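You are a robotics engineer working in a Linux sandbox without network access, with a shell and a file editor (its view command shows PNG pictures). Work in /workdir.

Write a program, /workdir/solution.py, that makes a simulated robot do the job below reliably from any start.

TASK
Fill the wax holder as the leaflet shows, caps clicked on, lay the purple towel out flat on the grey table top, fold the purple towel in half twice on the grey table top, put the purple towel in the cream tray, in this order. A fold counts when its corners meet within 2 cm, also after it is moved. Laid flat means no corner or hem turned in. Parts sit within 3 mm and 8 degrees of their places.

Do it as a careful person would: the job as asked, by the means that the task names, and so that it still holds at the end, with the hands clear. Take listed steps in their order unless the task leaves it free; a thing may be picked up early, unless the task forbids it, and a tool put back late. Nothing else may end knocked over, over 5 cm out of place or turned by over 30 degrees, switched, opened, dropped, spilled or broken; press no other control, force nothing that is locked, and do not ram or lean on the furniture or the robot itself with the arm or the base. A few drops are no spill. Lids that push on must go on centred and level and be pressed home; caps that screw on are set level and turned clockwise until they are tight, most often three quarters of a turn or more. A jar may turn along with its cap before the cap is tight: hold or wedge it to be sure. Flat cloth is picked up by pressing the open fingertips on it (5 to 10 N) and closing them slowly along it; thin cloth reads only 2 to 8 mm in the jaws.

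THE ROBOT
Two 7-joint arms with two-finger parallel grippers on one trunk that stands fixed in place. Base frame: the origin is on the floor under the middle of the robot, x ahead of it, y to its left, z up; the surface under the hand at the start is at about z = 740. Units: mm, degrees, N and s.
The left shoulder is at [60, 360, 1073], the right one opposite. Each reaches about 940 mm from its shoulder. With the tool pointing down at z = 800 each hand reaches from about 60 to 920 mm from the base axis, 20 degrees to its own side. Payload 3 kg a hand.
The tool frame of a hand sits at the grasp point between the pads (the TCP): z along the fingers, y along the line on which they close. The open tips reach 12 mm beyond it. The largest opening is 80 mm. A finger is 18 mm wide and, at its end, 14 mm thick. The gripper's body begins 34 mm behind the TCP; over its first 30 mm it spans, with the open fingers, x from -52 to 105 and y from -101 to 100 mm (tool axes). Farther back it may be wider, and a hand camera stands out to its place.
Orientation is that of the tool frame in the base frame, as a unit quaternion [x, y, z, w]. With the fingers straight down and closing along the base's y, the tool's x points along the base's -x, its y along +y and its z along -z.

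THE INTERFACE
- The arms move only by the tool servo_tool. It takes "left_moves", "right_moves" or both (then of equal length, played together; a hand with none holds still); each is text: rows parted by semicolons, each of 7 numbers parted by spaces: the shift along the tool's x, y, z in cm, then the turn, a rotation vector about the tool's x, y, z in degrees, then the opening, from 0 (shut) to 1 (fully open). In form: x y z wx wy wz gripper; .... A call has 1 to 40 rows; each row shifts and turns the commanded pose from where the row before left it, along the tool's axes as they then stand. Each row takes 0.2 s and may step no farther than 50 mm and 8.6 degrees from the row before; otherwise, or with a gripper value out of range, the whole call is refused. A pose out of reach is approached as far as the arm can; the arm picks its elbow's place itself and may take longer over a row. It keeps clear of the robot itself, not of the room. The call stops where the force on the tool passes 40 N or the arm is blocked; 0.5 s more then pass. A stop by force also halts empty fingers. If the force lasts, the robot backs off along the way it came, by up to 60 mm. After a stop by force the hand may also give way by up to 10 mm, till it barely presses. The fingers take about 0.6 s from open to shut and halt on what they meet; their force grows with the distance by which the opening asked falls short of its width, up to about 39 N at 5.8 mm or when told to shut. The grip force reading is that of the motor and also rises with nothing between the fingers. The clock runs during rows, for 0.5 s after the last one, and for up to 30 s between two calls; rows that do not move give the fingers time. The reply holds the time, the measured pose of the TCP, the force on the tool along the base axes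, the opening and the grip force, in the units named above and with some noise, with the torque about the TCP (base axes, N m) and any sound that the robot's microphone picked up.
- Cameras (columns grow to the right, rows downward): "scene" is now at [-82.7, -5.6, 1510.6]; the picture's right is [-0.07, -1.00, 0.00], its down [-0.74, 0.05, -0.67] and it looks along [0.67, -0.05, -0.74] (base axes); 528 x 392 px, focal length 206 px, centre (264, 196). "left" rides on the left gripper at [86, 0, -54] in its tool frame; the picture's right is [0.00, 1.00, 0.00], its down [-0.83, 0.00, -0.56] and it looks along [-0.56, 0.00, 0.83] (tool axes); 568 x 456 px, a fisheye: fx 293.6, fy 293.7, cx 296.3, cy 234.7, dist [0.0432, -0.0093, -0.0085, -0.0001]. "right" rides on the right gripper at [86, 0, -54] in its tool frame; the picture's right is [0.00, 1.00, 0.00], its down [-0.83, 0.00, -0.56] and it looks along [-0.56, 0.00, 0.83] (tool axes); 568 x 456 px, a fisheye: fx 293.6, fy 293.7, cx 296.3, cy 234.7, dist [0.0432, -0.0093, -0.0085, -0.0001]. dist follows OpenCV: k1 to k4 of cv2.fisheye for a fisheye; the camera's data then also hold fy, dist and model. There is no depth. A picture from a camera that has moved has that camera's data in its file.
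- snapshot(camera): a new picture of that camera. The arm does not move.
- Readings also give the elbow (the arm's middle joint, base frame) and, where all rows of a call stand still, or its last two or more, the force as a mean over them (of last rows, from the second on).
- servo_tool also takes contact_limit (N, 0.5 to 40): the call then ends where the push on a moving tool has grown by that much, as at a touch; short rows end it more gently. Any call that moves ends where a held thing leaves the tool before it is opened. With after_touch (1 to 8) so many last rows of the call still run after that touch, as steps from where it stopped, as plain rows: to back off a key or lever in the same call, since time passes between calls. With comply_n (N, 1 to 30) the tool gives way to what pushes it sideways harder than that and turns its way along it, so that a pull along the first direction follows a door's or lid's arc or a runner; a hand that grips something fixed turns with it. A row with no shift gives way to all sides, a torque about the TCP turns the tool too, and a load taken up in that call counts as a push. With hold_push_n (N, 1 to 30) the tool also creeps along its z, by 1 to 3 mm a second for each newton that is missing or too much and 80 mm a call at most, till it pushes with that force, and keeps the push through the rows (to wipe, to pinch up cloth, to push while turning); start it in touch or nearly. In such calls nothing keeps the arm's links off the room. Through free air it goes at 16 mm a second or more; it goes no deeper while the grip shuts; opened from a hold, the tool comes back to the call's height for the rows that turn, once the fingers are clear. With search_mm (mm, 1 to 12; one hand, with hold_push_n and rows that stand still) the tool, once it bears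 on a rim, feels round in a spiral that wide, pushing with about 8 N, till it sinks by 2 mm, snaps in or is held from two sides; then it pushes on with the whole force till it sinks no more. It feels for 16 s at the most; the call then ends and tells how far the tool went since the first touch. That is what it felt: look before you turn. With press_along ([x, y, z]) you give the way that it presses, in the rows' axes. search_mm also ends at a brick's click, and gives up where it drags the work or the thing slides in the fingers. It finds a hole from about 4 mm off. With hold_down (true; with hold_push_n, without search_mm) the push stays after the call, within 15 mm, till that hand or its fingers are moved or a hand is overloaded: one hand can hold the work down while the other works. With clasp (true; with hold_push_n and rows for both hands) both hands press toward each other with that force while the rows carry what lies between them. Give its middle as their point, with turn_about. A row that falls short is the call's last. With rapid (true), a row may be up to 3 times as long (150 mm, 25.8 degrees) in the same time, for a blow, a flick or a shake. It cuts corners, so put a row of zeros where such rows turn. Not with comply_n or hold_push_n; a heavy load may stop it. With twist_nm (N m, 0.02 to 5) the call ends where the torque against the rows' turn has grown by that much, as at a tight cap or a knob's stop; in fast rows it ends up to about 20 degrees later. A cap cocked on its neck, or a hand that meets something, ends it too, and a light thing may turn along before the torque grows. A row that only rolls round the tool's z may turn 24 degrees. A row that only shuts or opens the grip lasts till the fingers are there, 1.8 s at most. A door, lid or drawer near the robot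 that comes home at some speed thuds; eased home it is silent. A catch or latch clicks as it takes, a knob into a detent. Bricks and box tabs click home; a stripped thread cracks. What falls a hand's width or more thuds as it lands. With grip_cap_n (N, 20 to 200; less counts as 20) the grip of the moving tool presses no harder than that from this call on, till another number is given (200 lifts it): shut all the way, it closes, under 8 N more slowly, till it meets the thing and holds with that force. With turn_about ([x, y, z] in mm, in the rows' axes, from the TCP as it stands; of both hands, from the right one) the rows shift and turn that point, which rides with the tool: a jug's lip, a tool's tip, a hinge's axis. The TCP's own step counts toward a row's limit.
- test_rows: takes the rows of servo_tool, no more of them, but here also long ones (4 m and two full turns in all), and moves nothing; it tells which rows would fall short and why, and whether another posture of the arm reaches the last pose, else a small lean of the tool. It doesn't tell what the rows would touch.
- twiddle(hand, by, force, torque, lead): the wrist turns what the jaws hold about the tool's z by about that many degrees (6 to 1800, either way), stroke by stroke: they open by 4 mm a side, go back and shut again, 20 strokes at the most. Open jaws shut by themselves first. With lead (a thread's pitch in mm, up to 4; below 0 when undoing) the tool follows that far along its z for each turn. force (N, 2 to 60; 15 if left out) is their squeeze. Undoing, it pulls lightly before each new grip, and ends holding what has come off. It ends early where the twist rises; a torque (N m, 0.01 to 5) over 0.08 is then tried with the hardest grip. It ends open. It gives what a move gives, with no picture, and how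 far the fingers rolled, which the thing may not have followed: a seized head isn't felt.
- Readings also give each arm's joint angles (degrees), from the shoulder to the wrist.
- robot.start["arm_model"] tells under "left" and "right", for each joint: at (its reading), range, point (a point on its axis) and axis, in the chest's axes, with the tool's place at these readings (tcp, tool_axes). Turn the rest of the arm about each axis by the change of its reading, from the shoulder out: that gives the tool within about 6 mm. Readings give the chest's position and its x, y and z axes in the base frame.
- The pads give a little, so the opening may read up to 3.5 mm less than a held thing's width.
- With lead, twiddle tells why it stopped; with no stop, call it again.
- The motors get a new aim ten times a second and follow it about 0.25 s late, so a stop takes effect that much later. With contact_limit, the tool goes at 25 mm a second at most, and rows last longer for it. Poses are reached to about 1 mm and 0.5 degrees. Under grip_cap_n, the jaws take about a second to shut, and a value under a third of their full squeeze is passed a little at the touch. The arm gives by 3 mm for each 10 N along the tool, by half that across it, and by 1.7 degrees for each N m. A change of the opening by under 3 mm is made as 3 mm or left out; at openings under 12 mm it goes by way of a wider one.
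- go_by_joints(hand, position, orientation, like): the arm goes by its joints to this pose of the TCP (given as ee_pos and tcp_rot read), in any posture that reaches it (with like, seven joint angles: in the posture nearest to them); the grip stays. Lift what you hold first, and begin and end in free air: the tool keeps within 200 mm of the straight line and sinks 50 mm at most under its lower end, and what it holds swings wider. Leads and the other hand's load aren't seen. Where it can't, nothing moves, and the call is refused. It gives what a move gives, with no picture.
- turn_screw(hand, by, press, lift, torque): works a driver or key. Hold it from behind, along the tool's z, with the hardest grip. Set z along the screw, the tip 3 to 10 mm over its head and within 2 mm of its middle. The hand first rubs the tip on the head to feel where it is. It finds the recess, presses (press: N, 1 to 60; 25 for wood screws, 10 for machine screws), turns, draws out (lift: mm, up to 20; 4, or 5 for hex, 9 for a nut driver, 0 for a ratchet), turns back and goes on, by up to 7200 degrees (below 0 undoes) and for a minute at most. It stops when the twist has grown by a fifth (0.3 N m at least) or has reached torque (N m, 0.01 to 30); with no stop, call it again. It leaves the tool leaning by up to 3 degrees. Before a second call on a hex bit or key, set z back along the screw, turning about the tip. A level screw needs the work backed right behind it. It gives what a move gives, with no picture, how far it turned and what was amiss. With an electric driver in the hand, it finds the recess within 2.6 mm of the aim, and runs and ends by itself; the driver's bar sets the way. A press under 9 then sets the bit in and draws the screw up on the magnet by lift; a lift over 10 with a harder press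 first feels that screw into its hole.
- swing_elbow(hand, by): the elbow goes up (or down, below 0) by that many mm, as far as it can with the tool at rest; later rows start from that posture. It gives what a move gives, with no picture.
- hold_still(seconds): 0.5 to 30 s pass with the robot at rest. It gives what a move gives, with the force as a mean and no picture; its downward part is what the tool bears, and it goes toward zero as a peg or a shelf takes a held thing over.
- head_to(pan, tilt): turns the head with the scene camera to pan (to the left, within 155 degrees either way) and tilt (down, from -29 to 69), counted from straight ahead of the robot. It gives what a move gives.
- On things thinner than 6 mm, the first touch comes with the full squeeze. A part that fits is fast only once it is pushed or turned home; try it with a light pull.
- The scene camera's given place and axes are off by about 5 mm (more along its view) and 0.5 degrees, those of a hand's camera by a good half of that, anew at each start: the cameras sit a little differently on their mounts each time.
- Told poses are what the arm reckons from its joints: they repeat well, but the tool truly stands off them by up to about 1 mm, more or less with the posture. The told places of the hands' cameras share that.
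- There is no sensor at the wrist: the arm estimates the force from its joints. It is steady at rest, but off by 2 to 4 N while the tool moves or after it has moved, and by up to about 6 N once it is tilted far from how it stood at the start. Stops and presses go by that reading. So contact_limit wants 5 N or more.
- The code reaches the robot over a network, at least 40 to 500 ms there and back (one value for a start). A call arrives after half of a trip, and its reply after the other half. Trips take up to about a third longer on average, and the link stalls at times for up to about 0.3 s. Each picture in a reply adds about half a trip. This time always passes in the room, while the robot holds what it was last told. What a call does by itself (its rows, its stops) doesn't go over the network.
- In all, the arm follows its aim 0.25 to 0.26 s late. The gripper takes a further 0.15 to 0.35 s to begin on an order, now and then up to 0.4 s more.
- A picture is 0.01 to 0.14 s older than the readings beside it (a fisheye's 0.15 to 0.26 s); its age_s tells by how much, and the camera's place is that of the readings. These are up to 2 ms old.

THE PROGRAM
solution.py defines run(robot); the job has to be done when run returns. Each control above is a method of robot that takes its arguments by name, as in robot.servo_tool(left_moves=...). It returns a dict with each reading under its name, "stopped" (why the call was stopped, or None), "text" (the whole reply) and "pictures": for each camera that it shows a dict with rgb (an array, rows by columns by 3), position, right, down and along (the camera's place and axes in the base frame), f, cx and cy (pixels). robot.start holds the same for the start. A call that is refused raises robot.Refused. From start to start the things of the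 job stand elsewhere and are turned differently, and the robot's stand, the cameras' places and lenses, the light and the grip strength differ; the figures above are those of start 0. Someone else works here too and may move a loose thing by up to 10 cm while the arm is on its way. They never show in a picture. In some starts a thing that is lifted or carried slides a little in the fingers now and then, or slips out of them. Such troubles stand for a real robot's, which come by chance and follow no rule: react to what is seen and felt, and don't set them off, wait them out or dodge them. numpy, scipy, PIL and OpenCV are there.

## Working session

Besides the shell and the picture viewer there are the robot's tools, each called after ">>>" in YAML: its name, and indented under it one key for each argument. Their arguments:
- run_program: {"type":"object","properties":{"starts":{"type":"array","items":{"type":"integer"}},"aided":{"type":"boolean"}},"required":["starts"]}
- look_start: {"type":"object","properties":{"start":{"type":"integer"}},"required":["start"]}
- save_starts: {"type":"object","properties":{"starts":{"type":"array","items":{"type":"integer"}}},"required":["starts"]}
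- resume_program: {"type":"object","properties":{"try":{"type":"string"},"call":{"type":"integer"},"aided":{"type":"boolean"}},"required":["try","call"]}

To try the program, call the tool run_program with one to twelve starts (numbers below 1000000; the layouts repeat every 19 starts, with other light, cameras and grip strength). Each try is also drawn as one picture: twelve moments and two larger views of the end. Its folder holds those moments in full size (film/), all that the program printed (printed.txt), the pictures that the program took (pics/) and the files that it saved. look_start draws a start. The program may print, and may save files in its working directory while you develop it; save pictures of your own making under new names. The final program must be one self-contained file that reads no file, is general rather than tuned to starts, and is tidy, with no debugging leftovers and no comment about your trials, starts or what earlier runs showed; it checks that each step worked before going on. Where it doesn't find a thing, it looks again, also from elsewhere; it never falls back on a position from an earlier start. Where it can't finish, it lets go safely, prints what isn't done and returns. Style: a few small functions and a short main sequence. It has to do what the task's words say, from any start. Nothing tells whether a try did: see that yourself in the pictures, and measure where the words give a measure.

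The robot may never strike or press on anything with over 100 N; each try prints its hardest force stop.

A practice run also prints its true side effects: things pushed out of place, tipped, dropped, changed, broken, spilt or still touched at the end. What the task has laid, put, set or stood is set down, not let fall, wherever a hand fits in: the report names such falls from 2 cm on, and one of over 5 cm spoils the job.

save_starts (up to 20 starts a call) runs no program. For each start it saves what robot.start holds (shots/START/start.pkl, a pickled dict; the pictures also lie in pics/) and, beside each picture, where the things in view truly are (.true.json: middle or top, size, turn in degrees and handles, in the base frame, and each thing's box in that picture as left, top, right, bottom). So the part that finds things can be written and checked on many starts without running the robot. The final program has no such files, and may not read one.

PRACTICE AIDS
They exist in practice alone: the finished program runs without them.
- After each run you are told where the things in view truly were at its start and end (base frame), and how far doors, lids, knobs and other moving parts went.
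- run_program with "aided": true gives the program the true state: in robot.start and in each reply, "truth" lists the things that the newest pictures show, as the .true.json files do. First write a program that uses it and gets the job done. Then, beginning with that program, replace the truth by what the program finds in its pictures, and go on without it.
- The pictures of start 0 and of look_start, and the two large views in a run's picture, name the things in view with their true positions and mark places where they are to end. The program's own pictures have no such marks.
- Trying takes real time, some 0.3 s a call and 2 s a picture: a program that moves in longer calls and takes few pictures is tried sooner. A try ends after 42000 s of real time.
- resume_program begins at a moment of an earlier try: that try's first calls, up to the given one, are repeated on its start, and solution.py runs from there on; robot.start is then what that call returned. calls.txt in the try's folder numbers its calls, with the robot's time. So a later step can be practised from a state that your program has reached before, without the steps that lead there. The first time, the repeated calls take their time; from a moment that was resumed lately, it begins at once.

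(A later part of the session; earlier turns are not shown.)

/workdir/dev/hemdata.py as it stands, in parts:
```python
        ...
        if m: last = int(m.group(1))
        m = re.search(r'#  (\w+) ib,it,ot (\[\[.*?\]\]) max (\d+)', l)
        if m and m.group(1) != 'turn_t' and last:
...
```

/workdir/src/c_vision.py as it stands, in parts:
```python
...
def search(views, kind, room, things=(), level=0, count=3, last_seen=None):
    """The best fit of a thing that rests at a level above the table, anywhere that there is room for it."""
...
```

>>> run_program:
  starts: [439,443,447,449,450,451,452,453,454,455,456,457]
  aided: true

```text
start 439: the program ran to its end; ended at 1928 s after 1042 calls; force stops 1, the hardest at 71 N; side effects: none; picture: runs/123_start439/film.png
truly, at the start (base frame, mm): wooden holder middle [316.0, 311.0, 757.0], turned -102.0 degrees; yellow wax cartridge middle [580.0, 12.0, 800.0], turned -19.0 degrees; pink wax cartridge middle [520.0, 346.0, 800.0], turned 45.0 degrees; green oil bottle middle [302.0, 458.0, 788.0], turned 22.0 degrees; blue talc shaker middle [502.0, 137.0, 780.0], turned 127.0 degrees; cartridge cap middle [447.0, 420.0, 753.0], turned -33.0 degrees; cartridge cap middle [296.0, 116.0, 753.0], turned -75.0 degrees; talc cap middle [617.0, 130.0, 748.0], turned -87.0 degrees; purple towel middle [391.0, -99.0, 769.0], its own corners [[330.0, -164.0, 743.0], [423.0, -90.0, 743.0], [477.0, 33.0, 752.0], [260.0, -73.0, 750.0]], 26% lying open; grey table top top [560.0, -50.0, 740.0], turned -90.0 degrees; cream tray inside top [365.0, -385.0, 744.0], turned -90.0 degrees; waxing leaflet middle [789.0, 75.0, 873.0], turned -94.0 degrees
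truly, at the end (base frame, mm): wooden holder middle [316.0, 310.0, 757.0], turned -102.0 degrees; yellow wax cartridge middle [355.0, 339.0, 806.0], turned -102.0 degrees; pink wax cartridge middle [340.0, 267.0, 806.0], turned -102.0 degrees; green oil bottle middle [299.0, 352.0, 794.0], turned 3.0 degrees; blue talc shaker middle [283.0, 282.0, 786.0], turned 26.0 degrees; cartridge cap middle [340.0, 267.0, 859.0], turned -102.0 degrees; cartridge cap middle [355.0, 339.0, 859.0], turned 78.0 degrees; talc cap middle [283.0, 282.0, 825.0], turned -82.0 degrees; purple towel middle [392.0, -454.0, 756.0], its own corners [[484.0, -525.0, 747.0], [488.0, -514.0, 783.0], [486.0, -526.0, 758.0], [485.0, -526.0, 752.0]], 25% lying open; grey table top top [560.0, -50.0, 740.0], turned -90.0 degrees; cream tray inside top [363.0, -407.0, 744.0], turned -94.0 degrees; cream tray middle [363.0, -407.0, 754.0], turned -94.0 degrees
looking again: the part slipped out
looking again: the pink cartridge had to be moved
== fill_holder ok call 327 t560
== lay_flat ok call 420 t728
== spin ok call 461 t808
 is_folded False [194,151,190,153] 0.238
looking again: the fold's corners don't meet
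== lay_flat ok call 837 t1550
== spin ok call 878 t1628
t25 s17 s12 s14  gather at call 958
p23 s24 s17 s15 s16 s15 s14 s14 s12 done
END own [[484,-525,747],[488,-514,783],[486,-526,758],[485,-526,752]] gaps [12,2,12,1,12,1]

start 443: the program ran to its end; ended at 1862 s after 909 calls; force stops 1, the hardest at 40 N; side effects: none; picture: runs/123_start443/film.png
truly, at the start (base frame, mm): wooden holder middle [366.0, 387.0, 757.0], turned -90.0 degrees; yellow wax cartridge middle [550.0, 377.0, 800.0], turned 96.0 degrees; pink wax cartridge middle [376.0, 239.0, 800.0], turned 179.0 degrees; green oil bottle middle [644.0, 166.0, 788.0], turned 165.0 degrees; blue talc shaker middle [367.0, 534.0, 780.0], turned 45.0 degrees; cartridge cap middle [543.0, 235.0, 753.0], turned -35.0 degrees; cartridge cap middle [698.0, 281.0, 753.0], turned 116.0 degrees; talc cap middle [543.0, 552.0, 748.0], turned 67.0 degrees; purple towel middle [467.0, 20.0, 770.0], its own corners [[388.0, -28.0, 743.0], [499.0, 10.0, 744.0], [585.0, 123.0, 756.0], [338.0, 65.0, 746.0]], 26% lying open; grey table top top [660.0, 50.0, 740.0], turned -90.0 degrees; cream tray inside top [465.0, -285.0, 744.0], turned -90.0 degrees; waxing leaflet middle [859.0, 170.0, 873.0], turned -88.0 degrees; cream tray middle [465.0, -285.0, 754.0], turned -90.0 degrees
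truly, at the end (base frame, mm): wooden holder middle [366.0, 388.0, 757.0], turned -90.0 degrees; yellow wax cartridge middle [399.0, 424.0, 806.0], turned 90.0 degrees; pink wax cartridge middle [399.0, 352.0, 806.0], turned 90.0 degrees; green oil bottle middle [339.0, 423.0, 794.0], turned -128.0 degrees; blue talc shaker middle [340.0, 353.0, 786.0], turned 96.0 degrees; cartridge cap middle [399.0, 352.0, 859.0], turned -90.0 degrees; cartridge cap middle [399.0, 424.0, 859.0], turned -90.0 degrees; talc cap middle [340.0, 353.0, 825.0], turned -53.0 degrees; purple towel middle [495.0, -332.0, 756.0], its own corners [[588.0, -392.0, 775.0], [584.0, -400.0, 746.0], [596.0, -401.0, 748.0], [593.0, -402.0, 755.0]], 26% lying open; grey table top top [660.0, 50.0, 740.0], turned -90.0 degrees; cream tray inside top [465.0, -288.0, 744.0], turned -91.0 degrees; cream tray middle [465.0, -288.0, 754.0], turned -91.0 degrees
looking again: the hand did not arrive
== fill_holder ok call 371 t779
== lay_flat ok call 422 t885
 is_folded False [299,190,305,191] 0.474
looking again: the fold's corners don't meet
== lay_flat ok call 579 t1188
 is_folded False [298,193,302,205] 0.494
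looking again: the fold's corners don't meet
== lay_flat ok call 738 t1506
== spin ok call 777 t1585
t25 s14 s7 s10  gather at call 841
p19 s19 s18 s15 s11 s11 s12 done
END own [[588,-392,775],[584,-400,746],[596,-401,748],[593,-402,755]] gaps [9,12,12,11,9,3]

start 447: the program ran to its end; ended at 847 s after 473 calls; force stops 1, the hardest at 45 N; side effects: none; picture: runs/123_start447/film.png
truly, at the start (base frame, mm): wooden holder middle [466.0, 228.0, 757.0], turned -91.0 degrees; yellow wax cartridge middle [664.0, 169.0, 800.0], turned 115.0 degrees; pink wax cartridge middle [787.0, -27.0, 800.0], turned 60.0 degrees; green oil bottle middle [708.0, 306.0, 788.0], turned 12.0 degrees; blue talc shaker middle [788.0, 180.0, 780.0], turned 107.0 degrees; cartridge cap middle [775.0, 341.0, 753.0], turned 7.0 degrees; cartridge cap middle [634.0, 371.0, 753.0], turned -155.0 degrees; talc cap middle [796.0, 106.0, 748.0], turned 49.0 degrees; purple towel middle [630.0, -112.0, 767.0], its own corners [[560.0, -167.0, 743.0], [664.0, -111.0, 743.0], [730.0, 3.0, 754.0], [501.0, -79.0, 743.0]], 25% lying open; grey table top top [760.0, -100.0, 740.0], turned -90.0 degrees; cream tray inside top [565.0, -435.0, 744.0], turned -90.0 degrees; cream tray middle [565.0, -435.0, 754.0], turned -90.0 degrees
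truly, at the end (base frame, mm): wooden holder middle [466.0, 228.0, 757.0], turned -91.0 degrees; yellow wax cartridge middle [500.0, 263.0, 806.0], turned 89.0 degrees; pink wax cartridge middle [498.0, 192.0, 806.0], turned -90.0 degrees; green oil bottle middle [441.0, 263.0, 794.0], turned 42.0 degrees; blue talc shaker middle [441.0, 192.0, 786.0], turned 124.0 degrees; cartridge cap middle [500.0, 263.0, 859.0], turned -91.0 degrees; cartridge cap middle [498.0, 192.0, 859.0], turned -91.0 degrees; talc cap middle [441.0, 192.0, 825.0], turned 91.0 degrees; purple towel middle [594.0, -487.0, 756.0], its own corners [[686.0, -550.0, 749.0], [693.0, -546.0, 784.0], [689.0, -560.0, 753.0], [689.0, -557.0, 747.0]], 26% lying open; grey table top top [760.0, -100.0, 740.0], turned -90.0 degrees; cream tray inside top [564.0, -444.0, 744.0], turned -92.0 degrees; cream tray middle [564.0, -444.0, 754.0], turned -92.0 degrees
== fill_holder ok call 230 t391
== lay_flat ok call 278 t475
== spin ok call 317 t550
t30 s26 s19 s14 s15  gather at call 389
p27 s28 s25 s18 s19 s17 s17 s17 s15 done
END own [[686,-550,749],[693,-546,784],[689,-560,753],[689,-557,747]] gaps [8,10,15,8,12,3]

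start 449: the program ran to its end; ended at 1199 s after 601 calls; force stops 1, the hardest at 44 N; side effects: none; picture: runs/123_start449/film.png
truly, at the start (base frame, mm): wooden holder middle [448.0, 165.0, 757.0], turned -1.0 degrees; yellow wax cartridge middle [567.0, 313.0, 800.0], turned -175.0 degrees; pink wax cartridge middle [760.0, 365.0, 800.0], turned -33.0 degrees; green oil bottle middle [639.0, 441.0, 788.0], turned -133.0 degrees; blue talc shaker middle [692.0, 276.0, 780.0], turned -173.0 degrees; cartridge cap middle [809.0, 297.0, 753.0], turned 166.0 degrees; cartridge cap middle [625.0, 125.0, 753.0], turned -76.0 degrees; talc cap middle [446.0, 298.0, 748.0], turned 98.0 degrees; purple towel middle [500.0, -66.0, 769.0], its own corners [[436.0, -130.0, 743.0], [536.0, -70.0, 744.0], [603.0, 44.0, 754.0], [366.0, -45.0, 743.0]], 27% lying open; grey table top top [660.0, -50.0, 740.0], turned -90.0 degrees; cream tray inside top [465.0, -385.0, 744.0], turned -90.0 degrees; cream tray middle [465.0, -385.0, 754.0], turned -90.0 degrees; waxing leaflet middle [808.0, 13.0, 873.0], turned -91.0 degrees
truly, at the end (base frame, mm): wooden holder middle [448.0, 165.0, 757.0], turned -1.0 degrees; yellow wax cartridge middle [413.0, 196.0, 806.0], turned 179.0 degrees; pink wax cartridge middle [485.0, 196.0, 806.0], turned 179.0 degrees; green oil bottle middle [411.0, 140.0, 794.0], turned 180.0 degrees; blue talc shaker middle [485.0, 138.0, 786.0], turned -90.0 degrees; cartridge cap middle [413.0, 196.0, 859.0], turned 179.0 degrees; cartridge cap middle [485.0, 196.0, 859.0], turned -1.0 degrees; talc cap middle [485.0, 138.0, 825.0], turned 128.0 degrees; purple towel middle [498.0, -428.0, 758.0], its own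 corners [[587.0, -495.0, 747.0], [594.0, -491.0, 779.0], [588.0, -497.0, 757.0], [590.0, -495.0, 752.0]], 24% lying open; grey table top top [660.0, -50.0, 740.0], turned -90.0 degrees; cream tray inside top [465.0, -385.0, 744.0], turned -90.0 degrees; cream tray middle [465.0, -385.0, 754.0], turned -90.0 degrees
looking again: the part slipped out
looking again: the yellow cartridge had to be moved
== fill_holder ok call 402 t804
== lay_flat ok call 452 t894
== spin ok call 491 t976
t16 s16 s12  gather at call 549
p20 s21 s12 s10 s8 done
END own [[587,-495,747],[594,-491,779],[588,-497,757],[590,-495,752]] gaps [8,2,8,3,6,3]

start 450: the program ran to its end; ended at 858 s after 496 calls; force stops 1, the hardest at 58 N; side effects: none; picture: runs/123_start450/film.png
truly, at the start (base frame, mm): wooden holder middle [492.0, 270.0, 757.0], turned -67.0 degrees; yellow wax cartridge middle [788.0, 397.0, 800.0], turned 38.0 degrees; pink wax cartridge middle [626.0, 200.0, 800.0], turned -89.0 degrees; green oil bottle middle [683.0, 386.0, 788.0], turned 30.0 degrees; blue talc shaker middle [759.0, 37.0, 780.0], turned -96.0 degrees; cartridge cap middle [618.0, 69.0, 753.0], turned 160.0 degrees; cartridge cap middle [684.0, 127.0, 753.0], turned -116.0 degrees; talc cap middle [700.0, 275.0, 748.0], turned 158.0 degrees; purple towel middle [587.0, -129.0, 770.0], its own corners [[518.0, -179.0, 743.0], [623.0, -124.0, 744.0], [696.0, -17.0, 757.0], [454.0, -90.0, 744.0]], 26% lying open; grey table top top [760.0, -100.0, 740.0], turned -90.0 degrees; cream tray inside top [565.0, -435.0, 744.0], turned -90.0 degrees; cream tray middle [565.0, -435.0, 754.0], turned -90.0 degrees
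truly, at the end (base frame, mm): wooden holder middle [492.0, 270.0, 757.0], turned -67.0 degrees; yellow wax cartridge middle [508.0, 316.0, 806.0], turned -67.0 degrees; pink wax cartridge middle [537.0, 250.0, 806.0], turned -67.0 degrees; green oil bottle middle [454.0, 294.0, 794.0], turned 89.0 degrees; blue talc shaker middle [483.0, 226.0, 786.0], turned 32.0 degrees; cartridge cap middle [537.0, 250.0, 859.0], turned 113.0 degrees; cartridge cap middle [508.0, 316.0, 859.0], turned -67.0 degrees; talc cap middle [483.0, 226.0, 825.0], turned -102.0 degrees; purple towel middle [599.0, -479.0, 757.0], its own corners [[695.0, -544.0, 753.0], [691.0, -550.0, 752.0], [696.0, -543.0, 773.0], [695.0, -547.0, 747.0]], 25% lying open; grey table top top [760.0, -100.0, 740.0], turned -90.0 degrees; cream tray inside top [565.0, -437.0, 744.0], turned -90.0 degrees; cream tray middle [565.0, -437.0, 754.0], turned -90.0 degrees
== fill_holder ok call 232 t380
== lay_flat ok call 325 t551
== spin ok call 364 t624
t20 s13 s9 s10  gather at call 444
p16 s17 s13 s8 s9 done
END own [[695,-544,753],[691,-550,752],[696,-543,773],[695,-547,747]] gaps [7,1,9,3,5,4]

start 451: the program ran to its end; ended at 696 s after 413 calls; force stops 0; side effects: none; picture: runs/123_start451/film.png
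truly, at the start (base frame, mm): wooden holder middle [586.0, 277.0, 757.0], turned 114.0 degrees; yellow wax cartridge middle [762.0, 263.0, 800.0], turned -47.0 degrees; pink wax cartridge middle [824.0, 201.0, 800.0], turned -55.0 degrees; green oil bottle middle [738.0, 435.0, 788.0], turned -162.0 degrees; blue talc shaker middle [825.0, 86.0, 780.0], turned 164.0 degrees; cartridge cap middle [727.0, 370.0, 753.0], turned -108.0 degrees; cartridge cap middle [829.0, 363.0, 753.0], turned 154.0 degrees; talc cap middle [831.0, 450.0, 748.0], turned -161.0 degrees; purple towel middle [686.0, -42.0, 771.0], its own corners [[611.0, -94.0, 743.0], [719.0, -42.0, 744.0], [796.0, 65.0, 756.0], [555.0, -4.0, 745.0]], 26% lying open; grey table top top [810.0, 0.0, 740.0], turned -90.0 degrees; cream tray inside top [615.0, -335.0, 744.0], turned -90.0 degrees; cream tray middle [615.0, -335.0, 754.0], turned -90.0 degrees
truly, at the end (base frame, mm): wooden holder middle [587.0, 277.0, 757.0], turned 114.0 degrees; yellow wax cartridge middle [573.0, 231.0, 806.0], turned -66.0 degrees; pink wax cartridge middle [544.0, 297.0, 806.0], turned -66.0 degrees; green oil bottle middle [625.0, 253.0, 794.0], turned 73.0 degrees; blue talc shaker middle [597.0, 320.0, 786.0], turned 49.0 degrees; cartridge cap middle [573.0, 231.0, 859.0], turned -66.0 degrees; cartridge cap middle [544.0, 297.0, 859.0], turned 114.0 degrees; talc cap middle [597.0, 320.0, 825.0], turned 128.0 degrees; purple towel middle [649.0, -381.0, 756.0], its own corners [[733.0, -451.0, 747.0], [738.0, -451.0, 766.0], [744.0, -451.0, 757.0], [746.0, -451.0, 751.0]], 25% lying open; grey table top top [810.0, 0.0, 740.0], turned -90.0 degrees; cream tray inside top [616.0, -338.0, 744.0], turned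 -90.0 degrees; cream tray middle [616.0, -338.0, 754.0], turned -90.0 degrees
== fill_holder ok call 198 t316
== lay_flat ok call 250 t400
== spin ok call 289 t469
t14 s13 s11 s13 s12  gather at call 361
p13 s14 s13 s13 s13 done
END own [[733,-451,747],[738,-451,766],[744,-451,757],[746,-451,751]] gaps [5,11,6,13,8,2]

start 452: the program ran to its end; ended at 1031 s after 552 calls; force stops 0; side effects: none; picture: runs/123_start452/film.png
truly, at the start (base frame, mm): wooden holder middle [489.0, 534.0, 757.0], turned 6.0 degrees; yellow wax cartridge middle [601.0, 156.0, 800.0], turned 95.0 degrees; pink wax cartridge middle [708.0, 178.0, 800.0], turned -56.0 degrees; green oil bottle middle [731.0, 299.0, 788.0], turned -90.0 degrees; blue talc shaker middle [507.0, 294.0, 780.0], turned -31.0 degrees; cartridge cap middle [448.0, 148.0, 753.0], turned 111.0 degrees; cartridge cap middle [724.0, 395.0, 753.0], turned 7.0 degrees; talc cap middle [371.0, 171.0, 748.0], turned 47.0 degrees; purple towel middle [548.0, -29.0, 771.0], its own corners [[477.0, -81.0, 743.0], [580.0, -27.0, 744.0], [652.0, 86.0, 756.0], [416.0, -2.0, 743.0]], 25% lying open; grey table top top [660.0, 0.0, 740.0], turned -90.0 degrees; cream tray inside top [465.0, -335.0, 744.0], turned -90.0 degrees; cream tray middle [465.0, -335.0, 754.0], turned -90.0 degrees
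truly, at the end (base frame, mm): wooden holder middle [489.0, 534.0, 757.0], turned 6.0 degrees; yellow wax cartridge middle [451.0, 562.0, 806.0], turned -174.0 degrees; pink wax cartridge middle [522.0, 569.0, 806.0], turned 6.0 degrees; green oil bottle middle [455.0, 505.0, 794.0], turned 30.0 degrees; blue talc shaker middle [528.0, 512.0, 786.0], turned 115.0 degrees; cartridge cap middle [451.0, 562.0, 859.0], turned -174.0 degrees; cartridge cap middle [522.0, 569.0, 859.0], turned 6.0 degrees; talc cap middle [528.0, 512.0, 825.0], turned -175.0 degrees; purple towel middle [492.0, -403.0, 757.0], its own corners [[579.0, -474.0, 752.0], [576.0, -477.0, 756.0], [590.0, -464.0, 773.0], [586.0, -475.0, 747.0]], 25% lying open; grey table top top [660.0, 0.0, 740.0], turned -90.0 degrees; cream tray inside top [464.0, -357.0, 744.0], turned -94.0 degrees; cream tray middle [464.0, -357.0, 754.0], turned -94.0 degrees
== fill_holder ok call 224 t396
== lay_flat ok call 357 t662
== spin ok call 396 t736
t28 s24 s28 s33 s26  gather at call 468
p31 s28 s21 s18 s17 s16 s16 s16 s19 done
END own [[579,-474,752],[576,-477,756],[590,-464,773],[586,-475,747]] gaps [4,15,19,7,10,12]

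start 453: the program ran to its end; ended at 786 s after 435 calls; force stops 0; side effects: none; picture: runs/123_start453/film.png
truly, at the start (base frame, mm): wooden holder middle [491.0, 331.0, 757.0], turned -71.0 degrees; yellow wax cartridge middle [765.0, -27.0, 800.0], turned -46.0 degrees; pink wax cartridge middle [678.0, 119.0, 800.0], turned 151.0 degrees; green oil bottle middle [637.0, 177.0, 788.0], turned -101.0 degrees; blue talc shaker middle [662.0, 259.0, 780.0], turned 113.0 degrees; cartridge cap middle [716.0, 429.0, 753.0], turned -41.0 degrees; cartridge cap middle [477.0, -1.0, 753.0], turned -114.0 degrees; talc cap middle [708.0, 345.0, 748.0], turned -82.0 degrees; purple towel middle [600.0, -143.0, 770.0], its own corners [[540.0, -206.0, 743.0], [637.0, -144.0, 744.0], [697.0, -21.0, 756.0], [467.0, -140.0, 745.0]], 26% lying open; grey table top top [760.0, -100.0, 740.0], turned -90.0 degrees; cream tray inside top [565.0, -435.0, 744.0], turned -90.0 degrees; cream tray middle [565.0, -435.0, 754.0], turned -90.0 degrees
truly, at the end (base frame, mm): wooden holder middle [491.0, 331.0, 757.0], turned -71.0 degrees; yellow wax cartridge middle [510.0, 376.0, 806.0], turned -71.0 degrees; pink wax cartridge middle [534.0, 308.0, 806.0], turned 110.0 degrees; green oil bottle middle [456.0, 357.0, 794.0], turned -20.0 degrees; blue talc shaker middle [480.0, 289.0, 786.0], turned -83.0 degrees; cartridge cap middle [510.0, 376.0, 859.0], turned -71.0 degrees; cartridge cap middle [534.0, 308.0, 859.0], turned -70.0 degrees; talc cap middle [480.0, 289.0, 825.0], turned -74.0 degrees; purple towel middle [598.0, -481.0, 757.0], its own corners [[695.0, -548.0, 747.0], [691.0, -544.0, 782.0], [690.0, -551.0, 755.0],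 [691.0, -548.0, 751.0]], 25% lying open; grey table top top [760.0, -100.0, 740.0], turned -90.0 degrees; cream tray inside top [565.0, -438.0, 744.0], turned -91.0 degrees; cream tray middle [565.0, -438.0, 754.0], turned -91.0 degrees
== fill_holder ok call 232 t405
== lay_flat ok call 280 t490
== spin ok call 319 t562
t24 s17 s12 s9  gather at call 383
p19 s19 s10 s7 s7 done
END own [[695,-548,747],[691,-544,782],[690,-551,755],[691,-548,751]] gaps [6,6,7,4,4,3]

start 454: the program ran to its end; ended at 1298 s after 588 calls; force stops 0; side effects: none; picture: runs/123_start454/film.png
truly, at the start (base frame, mm): wooden holder middle [390.0, 395.0, 757.0], turned -79.0 degrees; yellow wax cartridge middle [565.0, 429.0, 800.0], turned 37.0 degrees; pink wax cartridge middle [734.0, 272.0, 800.0], turned 18.0 degrees; green oil bottle middle [482.0, 533.0, 788.0], turned 157.0 degrees; blue talc shaker middle [638.0, 353.0, 780.0], turned -110.0 degrees; cartridge cap middle [445.0, 213.0, 753.0], turned 32.0 degrees; cartridge cap middle [586.0, 519.0, 753.0], turned 112.0 degrees; talc cap middle [606.0, 244.0, 748.0], turned 23.0 degrees; purple towel middle [434.0, 56.0, 768.0], its own corners [[367.0, 1.0, 743.0], [471.0, 55.0, 743.0], [543.0, 165.0, 755.0], [302.0, 89.0, 743.0]], 26% lying open; grey table top top [660.0, 50.0, 740.0], turned -90.0 degrees; cream tray inside top [465.0, -285.0, 744.0], turned -90.0 degrees; cream tray middle [465.0, -285.0, 754.0], turned -90.0 degrees
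truly, at the end (base frame, mm): wooden holder middle [333.0, 421.0, 757.0], turned -96.0 degrees; yellow wax cartridge middle [370.0, 453.0, 806.0], turned -96.0 degrees; pink wax cartridge middle [362.0, 383.0, 806.0], turned -96.0 degrees; green oil bottle middle [312.0, 460.0, 794.0], turned 152.0 degrees; blue talc shaker middle [304.0, 388.0, 786.0], turned -55.0 degrees; cartridge cap middle [362.0, 383.0, 859.0], turned 84.0 degrees; cartridge cap middle [370.0, 453.0, 859.0], turned 84.0 degrees; talc cap middle [304.0, 388.0, 825.0], turned 119.0 degrees; purple towel middle [494.0, -337.0, 757.0], its own corners [[588.0, -404.0, 751.0], [587.0, -406.0, 756.0], [593.0, -396.0, 774.0], [594.0, -401.0, 747.0]], 25% lying open; grey table top top [660.0, 50.0, 740.0], turned -90.0 degrees; cream tray inside top [464.0, -292.0, 744.0], turned -91.0 degrees; cream tray middle [464.0, -292.0, 754.0], turned -91.0 degrees
looking again: the part slipped out
== fill_holder ok call 306 t683
== lay_flat ok call 411 t891
== spin ok call 450 t980
t26 s17 s15 s16 s13  gather at call 528
p26 s22 s17 s14 s13 s12 done
END own [[588,-404,751],[587,-406,756],[593,-396,774],[594,-401,747]] gaps [2,9,12,7,9,5]

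start 455: the program ran to its end; ended at 805 s after 468 calls; force stops 1, the hardest at 40 N; side effects: none; picture: runs/123_start455/film.png
truly, at the start (base frame, mm): wooden holder middle [529.0, 262.0, 757.0], turned -86.0 degrees; yellow wax cartridge middle [725.0, 294.0, 800.0], turned 51.0 degrees; pink wax cartridge middle [637.0, 276.0, 800.0], turned 171.0 degrees; green oil bottle middle [719.0, 203.0, 788.0], turned -92.0 degrees; blue talc shaker middle [617.0, 386.0, 780.0], turned 29.0 degrees; cartridge cap middle [560.0, 499.0, 753.0], turned 79.0 degrees; cartridge cap middle [807.0, 379.0, 753.0], turned 153.0 degrees; talc cap middle [819.0, 246.0, 748.0], turned 23.0 degrees; purple towel middle [665.0, -8.0, 770.0], its own corners [[600.0, -74.0, 743.0], [696.0, -10.0, 743.0], [758.0, 114.0, 756.0], [535.0, 12.0, 747.0]], 26% lying open; grey table top top [810.0, 0.0, 740.0], turned -90.0 degrees; cream tray inside top [615.0, -335.0, 744.0], turned -90.0 degrees; cream tray middle [615.0, -335.0, 754.0], turned -90.0 degrees
truly, at the end (base frame, mm): wooden holder middle [529.0, 262.0, 757.0], turned -86.0 degrees; yellow wax cartridge middle [559.0, 300.0, 806.0], turned 95.0 degrees; pink wax cartridge middle [565.0, 228.0, 806.0], turned 94.0 degrees; green oil bottle middle [501.0, 296.0, 794.0], turned -23.0 degrees; blue talc shaker middle [507.0, 224.0, 786.0], turned 61.0 degrees; cartridge cap middle [559.0, 300.0, 859.0], turned 95.0 degrees; cartridge cap middle [565.0, 228.0, 859.0], turned 94.0 degrees; talc cap middle [507.0, 224.0, 825.0], turned 85.0 degrees; purple towel middle [649.0, -378.0, 757.0], its own corners [[736.0, -446.0, 747.0], [745.0, -449.0, 764.0], [745.0, -449.0, 758.0],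 [745.0, -449.0, 752.0]], 25% lying open; grey table top top [810.0, 0.0, 740.0], turned -90.0 degrees; cream tray inside top [615.0, -337.0, 744.0], turned -90.0 degrees; cream tray middle [615.0, -337.0, 754.0], turned -90.0 degrees
looking again: the part slipped out
SLID talc shaker [-0.0,0.0,2.2] [0.0,0.0,0.0]
== fill_holder ok call 261 t428
== lay_flat ok call 313 t519
== spin ok call 352 t593
t16 s13 s9 s11  gather at call 416
p12 s12 s13 s9 s9 done
END own [[736,-446,747],[745,-449,764],[745,-449,758],[745,-449,752]] gaps [9,9,0,9,0,0]

start 456: the program ran to its end; ended at 904 s after 484 calls; force stops 0; side effects: none; picture: runs/123_start456/film.png
truly, at the start (base frame, mm): wooden holder middle [481.0, 319.0, 757.0], turned -90.0 degrees; yellow wax cartridge middle [759.0, 122.0, 800.0], turned 152.0 degrees; pink wax cartridge middle [592.0, 348.0, 800.0], turned -95.0 degrees; green oil bottle middle [751.0, 357.0, 788.0], turned -103.0 degrees; blue talc shaker middle [667.0, 192.0, 780.0], turned 85.0 degrees; cartridge cap middle [614.0, 282.0, 753.0], turned -4.0 degrees; cartridge cap middle [600.0, 142.0, 753.0], turned -19.0 degrees; talc cap middle [625.0, 460.0, 748.0], turned -159.0 degrees; purple towel middle [575.0, -109.0, 766.0], its own corners [[517.0, -181.0, 743.0], [609.0, -105.0, 742.0], [653.0, 21.0, 756.0], [438.0, -98.0, 744.0]], 27% lying open; grey table top top [760.0, -50.0, 740.0], turned -90.0 degrees; cream tray inside top [565.0, -385.0, 744.0], turned -90.0 degrees; cream tray middle [565.0, -385.0, 754.0], turned -90.0 degrees
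truly, at the end (base frame, mm): wooden holder middle [481.0, 319.0, 757.0], turned -90.0 degrees; yellow wax cartridge middle [514.0, 355.0, 806.0], turned 91.0 degrees; pink wax cartridge middle [514.0, 283.0, 806.0], turned -89.0 degrees; green oil bottle middle [456.0, 355.0, 794.0], turned -58.0 degrees; blue talc shaker middle [457.0, 282.0, 786.0], turned -175.0 degrees; cartridge cap middle [514.0, 283.0, 859.0], turned 91.0 degrees; cartridge cap middle [514.0, 355.0, 859.0], turned -90.0 degrees; talc cap middle [457.0, 282.0, 825.0], turned -130.0 degrees; purple towel middle [596.0, -439.0, 757.0], its own corners [[680.0, -508.0, 747.0], [682.0, -509.0, 752.0], [693.0, -508.0, 763.0], [680.0, -500.0, 747.0]], 24% lying open; grey table top top [760.0, -50.0, 740.0], turned -90.0 degrees; cream tray inside top [563.0, -395.0, 744.0], turned -91.0 degrees; cream tray middle [563.0, -395.0, 754.0], turned -91.0 degrees
== fill_holder ok call 232 t409
== lay_flat ok call 321 t582
== spin ok call 360 t658
t20 s16 s11 s12 s13  gather at call 432
p22 s19 s17 s15 s15 done
END own [[680,-508,747],[682,-509,752],[693,-508,763],[680,-500,747]] gaps [2,13,11,8,9,15]

start 457: the program ran to its end; ended at 1351 s after 727 calls; force stops 0; side effects: none; picture: runs/123_start457/film.png
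truly, at the start (base frame, mm): wooden holder middle [591.0, 407.0, 757.0], turned 95.0 degrees; yellow wax cartridge middle [832.0, 237.0, 800.0], turned -114.0 degrees; pink wax cartridge middle [695.0, 197.0, 800.0], turned -141.0 degrees; green oil bottle middle [686.0, 539.0, 788.0], turned -173.0 degrees; blue talc shaker middle [603.0, 151.0, 780.0], turned 142.0 degrees; cartridge cap middle [750.0, 394.0, 753.0], turned 105.0 degrees; cartridge cap middle [776.0, 322.0, 753.0], turned -27.0 degrees; talc cap middle [920.0, 232.0, 748.0], turned 107.0 degrees; purple towel middle [679.0, -7.0, 767.0], its own corners [[595.0, -49.0, 743.0], [712.0, -18.0, 744.0], [817.0, 75.0, 755.0], [561.0, 55.0, 745.0]], 28% lying open; grey table top top [860.0, 0.0, 740.0], turned -90.0 degrees; cream tray inside top [665.0, -335.0, 744.0], turned -90.0 degrees
truly, at the end (base frame, mm): wooden holder middle [591.0, 407.0, 757.0], turned 95.0 degrees; yellow wax cartridge middle [563.0, 368.0, 806.0], turned -85.0 degrees; pink wax cartridge middle [557.0, 440.0, 806.0], turned -85.0 degrees; green oil bottle middle [620.0, 373.0, 794.0], turned 46.0 degrees; blue talc shaker middle [615.0, 445.0, 786.0], turned 55.0 degrees; cartridge cap middle [557.0, 440.0, 859.0], turned 95.0 degrees; cartridge cap middle [563.0, 368.0, 859.0], turned -85.0 degrees; talc cap middle [615.0, 445.0, 825.0], turned -44.0 degrees; purple towel middle [697.0, -379.0, 757.0], its own corners [[793.0, -448.0, 754.0], [795.0, -446.0, 749.0], [796.0, -442.0, 747.0], [789.0, -447.0, 778.0]], 25% lying open; grey table top top [860.0, 0.0, 740.0], turned -90.0 degrees; cream tray inside top [665.0, -336.0, 744.0], turned -90.0 degrees; cream tray middle [665.0, -336.0, 754.0], turned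 -90.0 degrees
looking again: the cartridge cap is not where it was
== fill_holder ok call 236 t421
== lay_flat ok call 362 t666
looking again: the fold's corners don't meet
looking again: the towel's corner can't be taken
== lay_flat ok call 572 t1045
== spin ok call 611 t1121
t18 s11 s8 s8  gather at call 675
p14 s16 s11 s7 s9 done
END own [[793,-448,754],[795,-446,749],[796,-442,747],[789,-447,778]] gaps [3,7,4,4,6,9]
```

```bash
cd /workdir; mkdir -p bak/src_123 && cp src/*.py bak/src_123/; grep -n "passed\|over 40\|force stop\|too hard\|blocked" runs/123_start439/log.txt | cut -c1-420 | head; echo; grep -B3 "did not arrive" runs/123_start443/log.txt | cut -c1-330 | head -8; for s in 439 452 447; do echo $s; grep "ib,it,ot" runs/123_start$s/log.txt | tail -16 | sed 's/.*| ib/F2 ib/; s/ib,it,ot//; s/   #  //' | cut -c1-100; done
```

```text
1322:887 servo_tool {'hold_push_n': 10.35} | l n10 [304.1,33.9,757.1] F[0.1,0.3,6.1] w37.5/0.8 j[61,23,-13,153,-35,-3,-4] | r n10 [306.8,-104.1,757.2] F[-0.7,1.9,1.2] w37.2/0.0 j[61,21,-19,162,-25,-10,-23] t1639.0 ['stopped in row 4 (right hand): the force on the tool passed its limit at 71 N (the readings are from after the stop); the commanded pose is now the measured one']

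   # slide_of 0.4s [0.0,0.0,-0.2]
   # fit holder -> [365.5,387.5,740.0] y-90 t0 d[-0.5,0.0,0.0] sc 0.91 n262
129 servo_tool {} | r n10 [341.8,351.6,971.7] F[0.6,0.1,-0.6] w44.0/39.0 j[67,42,7,73,-28,61,85] t277.3 ['stopped in row 3 (left hand): the arm was blocked (arm near the other arm); the commanded pose is now the measured one']
   # lower_in RAISED Surprise('the hand did not arrive')
   # put_down RAISED Surprise('the hand did not arrive')
439
F2  [[-13,16],[3,4],[-9,11]] max 21
F2  [[13,-12],[23,-12],[0,-5]] max 26
turn_t  [[13,-13],[21,-12],[-4,-7]] max 25 z[0,5,9,27] [-343,-107][-175,106]
square  [[7,-13],[7,-13],[-8,-6]] max 17 z[0,2,9,35] [-267,-113][-120,104]
stroke  [[3,-12],[3,-12],[-5,-7]] max 12 z[0,2,9,38] [-267,-113][-120,105]
stroke  [[4,-13],[5,-13],[-4,-7]] max 14 z[0,0,6,36] [-269,-113][-120,105]
put_in  [[4,1],[12,3],[-11,7]] max 23 z[0,5,8,26] [-62,-104][94,106]
square  [[3,1],[11,2],[-13,3]] max 24 z[0,5,8,26] [-62,-65][95,137]
square  [[3,1],[5,2],[-12,3]] max 17 z[0,4,10,36] [-30,-72][113,139]
stroke  [[2,0],[2,2],[-13,3]] max 15 z[0,5,11,35] [-31,-71][112,139]
stroke  [[0,0],[1,1],[-15,2]] max 16 z[0,6,11,37] [-32,-73][112,139]
stroke  [[-1,0],[0,1],[-15,1]] max 15 z[0,6,12,37] [-33,-73][112,138]
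stroke  [[-1,0],[0,2],[-14,2]] max 14 z[0,6,12,38] [-33,-74][111,138]
stroke  [[-1,0],[1,2],[-13,1]] max 14 z[0,6,13,40] [-34,-75][111,138]
stroke  [[1,1],[1,2],[-11,3]] max 12 z[0,5,11,36] [-34,-74][111,138]
452
F2  [[6,-5],[15,-6],[-17,6]] max 34
turn_t  [[5,-5],[14,-6],[-12,3]] max 28 z[0,1,13,17] [-345,-105][-174,108]
square  [[5,-6],[5,-17],[-7,4]] max 24 z[0,1,21,21] [-261,-113][-118,101]
stroke  [[5,-5],[6,-21],[-8,3]] max 28 z[2,0,20,34] [-260,-113][-118,103]
stroke  [[6,-4],[7,-19],[-17,4]] max 33 z[2,0,19,41] [-262,-114][-117,104]
stroke  [[0,-8],[0,-22],[-16,-2]] max 26 z[0,3,21,19] [-263,-109][-119,102]
put_in  [[4,-5],[14,-7],[-14,6]] max 31 z[0,3,13,14] [-71,-108][88,105]
square  [[4,-5],[13,-7],[-14,0]] max 28 z[0,3,12,11] [-68,-64][92,142]
square  [[4,-5],[5,-7],[-14,2]] max 21 z[0,2,12,10] [-35,-71][113,140]
stroke  [[3,-6],[3,-7],[-12,3]] max 18 z[0,2,8,21] [-33,-71][112,139]
stroke  [[3,-6],[3,-7],[-11,3]] max 17 z[0,2,8,23] [-35,-70][113,139]
stroke  [[3,-6],[2,-7],[-11,2]] max 16 z[0,2,9,25] [-35,-71][113,138]
stroke  [[0,-6],[0,-7],[-13,2]] max 16 z[0,5,12,28] [-34,-70][112,139]
stroke  [[-1,-6],[-1,-8],[-13,1]] max 16 z[0,7,13,30] [-35,-70][113,139]
stroke  [[-1,-7],[3,-10],[-11,3]] max 19 z[0,5,9,26] [-36,-71][113,138]
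447
F2  [[12,-7],[17,-5],[-14,-1]] max 31
turn_t  [[12,-7],[17,-5],[-13,-4]] max 30 z[0,4,9,28] [-341,-107][-176,106]
square  [[11,-7],[14,-5],[-12,-2]] max 26 z[0,4,9,27] [-266,-111][-121,105]
stroke  [[5,-7],[5,-5],[-14,-3]] max 19 z[0,3,9,33] [-262,-112][-119,104]
stroke  [[4,-6],[4,-4],[-10,-4]] max 14 z[0,2,9,36] [-263,-112][-120,100]
stroke  [[5,-6],[6,-4],[-9,-2]] max 15 z[0,0,5,35] [-264,-113][-119,100]
put_in  [[15,4],[16,3],[-10,11]] max 27 z[0,0,6,25] [-68,-106][88,107]
square  [[15,4],[16,4],[-12,5]] max 28 z[0,0,5,25] [-68,-65][89,136]
square  [[8,4],[10,2],[-15,6]] max 25 z[0,0,5,30] [-31,-73][112,139]
stroke  [[7,4],[9,3],[-9,7]] max 18 z[1,0,5,31] [-38,-74][112,136]
stroke  [[5,3],[9,2],[-10,5]] max 19 z[0,0,6,43] [-37,-75][111,141]
stroke  [[6,3],[10,2],[-7,4]] max 17 z[0,1,6,45] [-37,-76][113,140]
stroke  [[6,4],[10,3],[-7,4]] max 17 z[0,1,7,46] [-37,-76][112,140]
stroke  [[6,4],[10,3],[-7,4]] max 17 z[0,0,7,46] [-37,-77][112,140]
stroke  [[7,3],[10,3],[-4,7]] max 15 z[2,0,6,37] [-38,-76][112,138]
```

```bash
cd /workdir && grep "passed its limit" runs/1{1[0-9],2[0-3]}_start*/log.txt | sed 's/ j\[[^]]*\]//g; s/servo_tool //; s/runs.//; s/.log.txt//; s/ (the readings.*//; s/: the force on the tool passed its limit at//; s/\.[0-9]*//g; s/stopped in //; s/hold_push_n/hp/; s/ F\[[^]]*\]//g' | cut -c1-150 | tail -48; sed -n 1317,1328p runs/123_start439/log.txt | sed 's/ j\[[^]]*\]//g' | cut -c1-230
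```

```text
110_start359:468 {'hp': 9} | l n10 [396,105,757] w39/0 | r n10 [399,-25,757] w38/0 t786 ['row 4 (left hand) 40 N
112_start362:502 {} | l n19 [674,88,870] w3/30 | r n19 [674,-82,868] w7/21 t1048 ['row 13 (left hand) 40 N
112_start365:455 {} | l n18 [663,30,902] w8/30 | r n18 [663,-132,901] w9/25 t845 ['row 10 (right hand) 43 N
112_start365:498 {} | l n21 [727,27,966] w7/30 | r n21 [729,-126,969] w8/30 t926 ['row 7 (left hand) 40 N
112_start371:413 {'hp': 9} | l n10 [458,-50,757] w37/1 | r n10 [453,-183,757] w37/0 t867 ['row 4 (right hand) 45 N
115_start392:362 {'hp': 9} | l n10 [347,-26,757] w28/0 | r n10 [340,-160,756] w27/0 t595 ['row 7 (right hand) 41 N
115_start392:527 {} | l n12 [423,35,792] w8/20 | r n12 [426,-161,794] w9/16 t928 ['row 12 (left hand) 59 N
115_start392:815 {'hp': 9} | l n10 [357,-20,757] w27/0 | r n10 [340,-151,756] w27/0 t1412 ['row 7 (right hand) 48 N
115_start403:403 {'hp': 9} | l n10 [500,-8,757] w22/0 | r n10 [504,-143,756] w21/0 t788 ['row 8 (right hand) 51 N
115_start403:679 {'hp': 9} | l n10 [496,-10,756] w35/0 | r n10 [496,-142,756] w35/0 t1376 ['row 5 (right hand) 49 N
115_start404:149 {'hp': 26, 'press_along': [0, 0, 0]} | l n8 [485,247,829] w43/26 t282 ['heard: snap', 'row 4 (left hand) 42 N
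115_start405:1149 {} | r n6 [534,-93,789] w51/0 t2161 ['row 6 (right hand) 41 N
115_start405:1162 {} | r n6 [536,-94,789] w57/0 t2178 ['row 6 (right hand) 45 N
115_start405:1175 {} | r n7 [538,-93,789] w44/0 t2196 ['row 7 (right hand) 46 N
115_start405:1218 {} | l n12 [415,167,785] w7/6 | r n12 [411,-114,782] w3/41 t2297 ['row 12 (right hand) 55 N
115_start405:1305 {} | r n5 [717,-56,772] w51/0 t2450 ['row 3 (right hand) 40 N
116_start424:484 {'hp': 9} | l n10 [393,73,757] w27/0 | r n10 [391,-59,757] w27/0 t997 ['row 7 (left hand) 46 N
120_start420:396 {'hp': 10} | l n10 [302,36,757] w39/0 | r n10 [309,-101,756] w39/0 t713 ['row 4 (right hand) 42 N
120_start428:381 {'hp': 9} | l n10 [464,-50,757] w23/0 | r n10 [459,-183,756] w22/0 t726 ['row 8 (right hand) 43 N
120_start430:415 {'hp': 9} | l n10 [341,-29,757] w43/0 | r n10 [335,-163,756] w41/0 t709 ['row 3 (right hand) 47 N
120_start431:361 {'hp': 8} | l n10 [446,-24,757] w43/0 | r n10 [458,-155,756] w34/0 t609 ['row 3 (right hand) 42 N
122_start437:473 {'hp': 8} | l n10 [453,42,757] w40/0 | r n10 [455,-90,756] w38/0 t885 ['row 4 (right hand) 45 N
122_start442:376 {'hp': 10} | l n10 [433,37,757] w34/0 | r n10 [435,-97,756] w34/1 t750 ['row 3 (right hand) 46 N
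122_start447:330 {'hp': 8} | l n10 [460,-50,757] w25/0 | r n10 [465,-185,757] w31/0 t567 ['row 7 (right hand) 46 N
123_start439:887 {'hp': 10} | l n10 [304,33,757] w37/0 | r n10 [306,-104,757] w37/0 t1639 ['row 4 (right hand) 71 N
123_start443:786 {'hp': 10} | l n10 [388,71,757] w44/0 | r n10 [386,-59,757] w44/0 t1598 ['row 3 (left hand) 40 N
123_start447:326 {'hp': 9} | l n10 [460,-45,757] w30/1 | r n10 [458,-181,757] w30/0 t561 ['row 6 (right hand) 45 N
123_start449:500 {'hp': 10} | l n10 [338,-30,757] w44/0 | r n10 [334,-164,756] w44/0 t987 ['row 3 (right hand) 44 N
123_start450:373 {'hp': 10} | l n10 [454,-10,757] w37/1 | r n10 [454,-144,757] w36/0 t634 ['row 4 (right hand) 58 N
123_start455:361 {'hp': 9} | l n10 [492,16,757] w36/0 | r n10 [493,-118,757] w49/0 t603 ['row 5 (right hand) 40 N
   # look d150
   #   hem [[284,59],[289,-150]] own [[569,72,743],[284,57,743],[300,53,760],[583,58,762]]
884 servo_tool {} | l n3 [299.4,33.0,781.2] F[-1.3,1.9,2.6] w56.0/0.0 | r n3 [302.3,-103.2,780.7] F[-1.1,1.8,0.1] w55.9/0.1 t1633.7 []
885 servo_tool {'contact_limit': 10} | l n6 [300.3,33.3,756.8] F[-2.3,-0.7,4.7] w56.0/0.0 | r n6 [303.3,-104.6,757.2] F[2.6,1.4,3.6] w55.9/0.1 t1636.2 []
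886 servo_tool {'hold_push_n': 10.35} | l n4 [300.3,33.3,756.6] F[-2.0,-1.0,7.1] w55.9/0.1 | r n4 [303.4,-104.5,757.0] F[1.5,-0.3,10.1] w55.9/0.7 t1637.6 []
887 servo_tool {'hold_push_n': 10.35} | l n10 [304.1,33.9,757.1] F[0.1,0.3,6.1] w37.5/0.8 | r n10 [306.8,-104.1,757.2] F[-0.7,1.9,1.2] w37.2/0.0 t1639.0 ['stopped in row 4 (right hand): the force on the tool passed its limit at 71
888 servo_tool {} | l n1 [304.5,33.0,758.3] F[-0.5,-0.7,7.7] w4.8/37.2 | r n1 [307.2,-103.3,758.2] F[0.7,3.1,2.7] w11.6/31.4 t1641.8 []
   # REL d150 [('[304,33,758]', 4.8), ('[307,-103,758]', 11.6)]
889 servo_tool {} | l n9 [304.3,34.1,841.2] F[-1.8,0.4,0.5] w56.1/0.0 | r n9 [307.1,-104.0,841.6] F[0.5,3.2,-0.3] w56.1/0.1 t1645.9 []
890 servo_tool {} | l n9 [436.7,68.6,1000.3] F[-1.7,-0.6,1.5] w79.9/0.1 | r n9 [439.3,-150.5,999.8] F[0.0,1.0,1.1] w79.9/0.1 t1649.0 []
891 hold_still {'seconds': 0.5} t1650.1 []
892 snapshot {'camera': 'left'} tNone 
```

```bash
cd /workdir && cat > /tmp/s.py <<'E'
import glob, re, json, numpy as np
R = []
for f in sorted(glob.glob('runs/1[12][0-9]_start*/log.txt')):
    if f.split('/')[1][:3] not in ('116','120','122','123'): continue
    L = open(f).read().splitlines()
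    idx = [i for i, l in enumerate(L) if 'turn_t ib' in l]
    if not idx: continue
    f2 = [l for l in L[:idx[-1]] if '# F2 w' in l]; w = json.loads(re.search(r'w(\[.*?\])', f2[-1]).group(1)) if f2 else [0, 0]
    sc = [l for l in L[:idx[-1]] if "hold_push_n" in l and '| l n10' in l and '| r n10' in l]
    S = [(m.group(1), np.array(json.loads(m.group(2))), int(m.group(3))) for m in (re.search(r'(\w+) ib,it,ot (\[\[.*?\]\]) max (\d+)', x) for x in L[idx[-1]:]) if m]
    sq = [i for i, s in enumerate(S) if s[0] == 'square']
    a = S[0][1]
    R.append((max(a[:, 0].max(), 0) - a[2, 0], f.split('/')[1][:3], f.split('/')[1][-3:], w, 'STOP' * ('passed' in sc[-1]), a[:, 0].tolist(), a[:, 1].tolist(), 'turn', S[0][2], 'table', min(s[2] for s in S[:sq[1] - 1]), S[sq[1] - 2][2], 'end', S[-1][2]))
for r in sorted(R): print(*r)
E
python3 /tmp/s.py | sed 's/, /,/g'
```

```text
4 123 455 [6.6,8.3] STOP [12,14,10] [-4,-7,-7] turn 16 table 9 11 end 9
6 116 414 [7.2,6.7]  [-16,12,6] [10,-6,3] turn 32 table 18 18 end 15
6 116 423 [6.8,6.8]  [16,23,17] [1,-4,-9] turn 23 table 16 23 end 17
6 123 451 [6.7,8.4]  [8,10,4] [-4,-10,-9] turn 14 table 11 12 end 13
8 123 456 [7.0,14.4]  [13,17,9] [-12,-11,-2] turn 20 table 11 13 end 15
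10 116 417 [7.1,13.0]  [11,21,11] [-2,-8,-5] turn 22 table 10 10 end 20
10 120 429 [6.3,8.2]  [12,18,8] [-7,-3,-6] turn 18 table 8 8 end 16
11 116 416 [6.5,7.6]  [9,17,6] [3,-2,-2] turn 17 table 7 7 end 11
11 120 434 [6.4,6.4]  [13,28,17] [-11,0,-5] turn 28 table 13 13 end 15
12 123 449 [7.0,7.8] STOP [7,14,2] [-9,-7,-5] turn 16 table 12 12 end 8
13 120 420 [7.4,8.1] STOP [-14,13,0] [13,-7,5] turn 34 table 22 22 end 22
14 122 441 [5.2,11.0]  [8,22,8] [0,-1,-11] turn 22 table 11 13 end 12
15 122 448 [4.9,8.1]  [15,24,9] [0,-2,-6] turn 24 table 9 14 end 17
15 123 457 [4.8,13.0]  [9,18,3] [0,-1,-6] turn 18 table 8 8 end 9
16 116 425 [6.1,12.8]  [11,19,3] [-6,-3,-8] turn 19 table 8 8 end 11
18 123 450 [6.8,8.8] STOP [8,18,0] [-4,-9,-3] turn 20 table 9 10 end 9
19 116 419 [6.8,14.5]  [9,19,0] [-9,-7,-1] turn 20 table 12 12 end 16
19 116 420 [8.1,6.4]  [15,30,11] [-5,-5,-6] turn 30 table 30 31 end 18
19 122 437 [6.1,12.2] STOP [8,19,0] [-5,-3,-7] turn 19 table 11 11 end 12
19 122 442 [7.0,12.5] STOP [13,28,9] [-13,-9,0] turn 29 table 14 15 end 15
20 120 426 [6.8,7.4]  [9,22,2] [-2,-5,-3] turn 23 table 12 13 end 7
20 120 436 [7.0,9.0]  [5,22,2] [-6,-10,-5] turn 24 table 13 13 end 16
21 116 422 [6.4,13.6]  [9,27,6] [-2,-5,-4] turn 27 table 8 8 end 9
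21 120 427 [5.1,11.1]  [4,11,-10] [-4,-4,5] turn 23 table 15 15 end 11
22 120 435 [6.5,9.5]  [7,20,-2] [0,-9,-3] turn 23 table 16 16 end 11
23 116 418 [6.7,15.0]  [14,24,1] [-5,-2,6] turn 24 table 9 9 end 10
23 122 438 [5.8,7.5]  [8,18,-5] [-5,-4,1] turn 24 table 11 12 end 5
23 122 440 [6.7,14.4]  [10,21,-2] [-4,-5,-2] turn 23 table 9 9 end 17
24 116 424 [4.8,12.9] STOP [11,26,2] [-5,-10,2] turn 28 table 16 16 end 11
24 122 445 [6.8,13.4]  [4,14,-10] [-3,-5,2] turn 25 table 15 15 end 10
24 122 446 [6.2,15.7]  [7,16,-8] [-5,-5,0] turn 25 table 17 17 end 25
24 123 453 [5.0,8.5]  [10,19,-5] [-3,-5,-6] turn 24 table 9 9 end 7
24 123 454 [4.6,6.9]  [-6,5,-19] [13,5,14] turn 26 table 13 13 end 12
25 116 415 [6.0,12.9]  [5,19,-6] [-4,-8,-2] turn 26 table 17 17 end 13
25 120 428 [4.8,7.8] STOP [3,14,-11] [-5,-7,0] turn 26 table 12 12 end 7
25 120 432 [6.5,13.4]  [12,23,-2] [-3,-4,-4] turn 25 table 8 8 end 11
25 123 439 [6.2,8.3] STOP [13,21,-4] [-13,-12,-7] turn 25 table 12 14 end 12
25 123 443 [6.7,12.9] STOP [5,14,-11] [3,0,2] turn 25 table 7 10 end 12
26 116 421 [4.9,7.0]  [13,26,0] [-1,-3,-3] turn 26 table 13 13 end 15
26 120 430 [6.0,12.5] STOP [4,14,-12] [-7,-2,3] turn 26 table 17 17 end 16
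26 120 431 [5.3,7.3] STOP [7,19,-7] [-4,1,-3] turn 26 table 16 20 end 34
26 123 452 [4.6,13.3]  [5,14,-12] [-5,-6,3] turn 28 table 24 26 end 19
27 122 447 [5.9,12.1] STOP [3,15,-12] [-5,-10,-3] turn 28 table 17 17 end 18
30 120 433 [7.0,12.5]  [9,33,3] [-11,-11,-10] turn 35 table 11 11 end 13
30 123 447 [5.9,9.0] STOP [12,17,-13] [-7,-5,-4] turn 30 table 14 15 end 15
```

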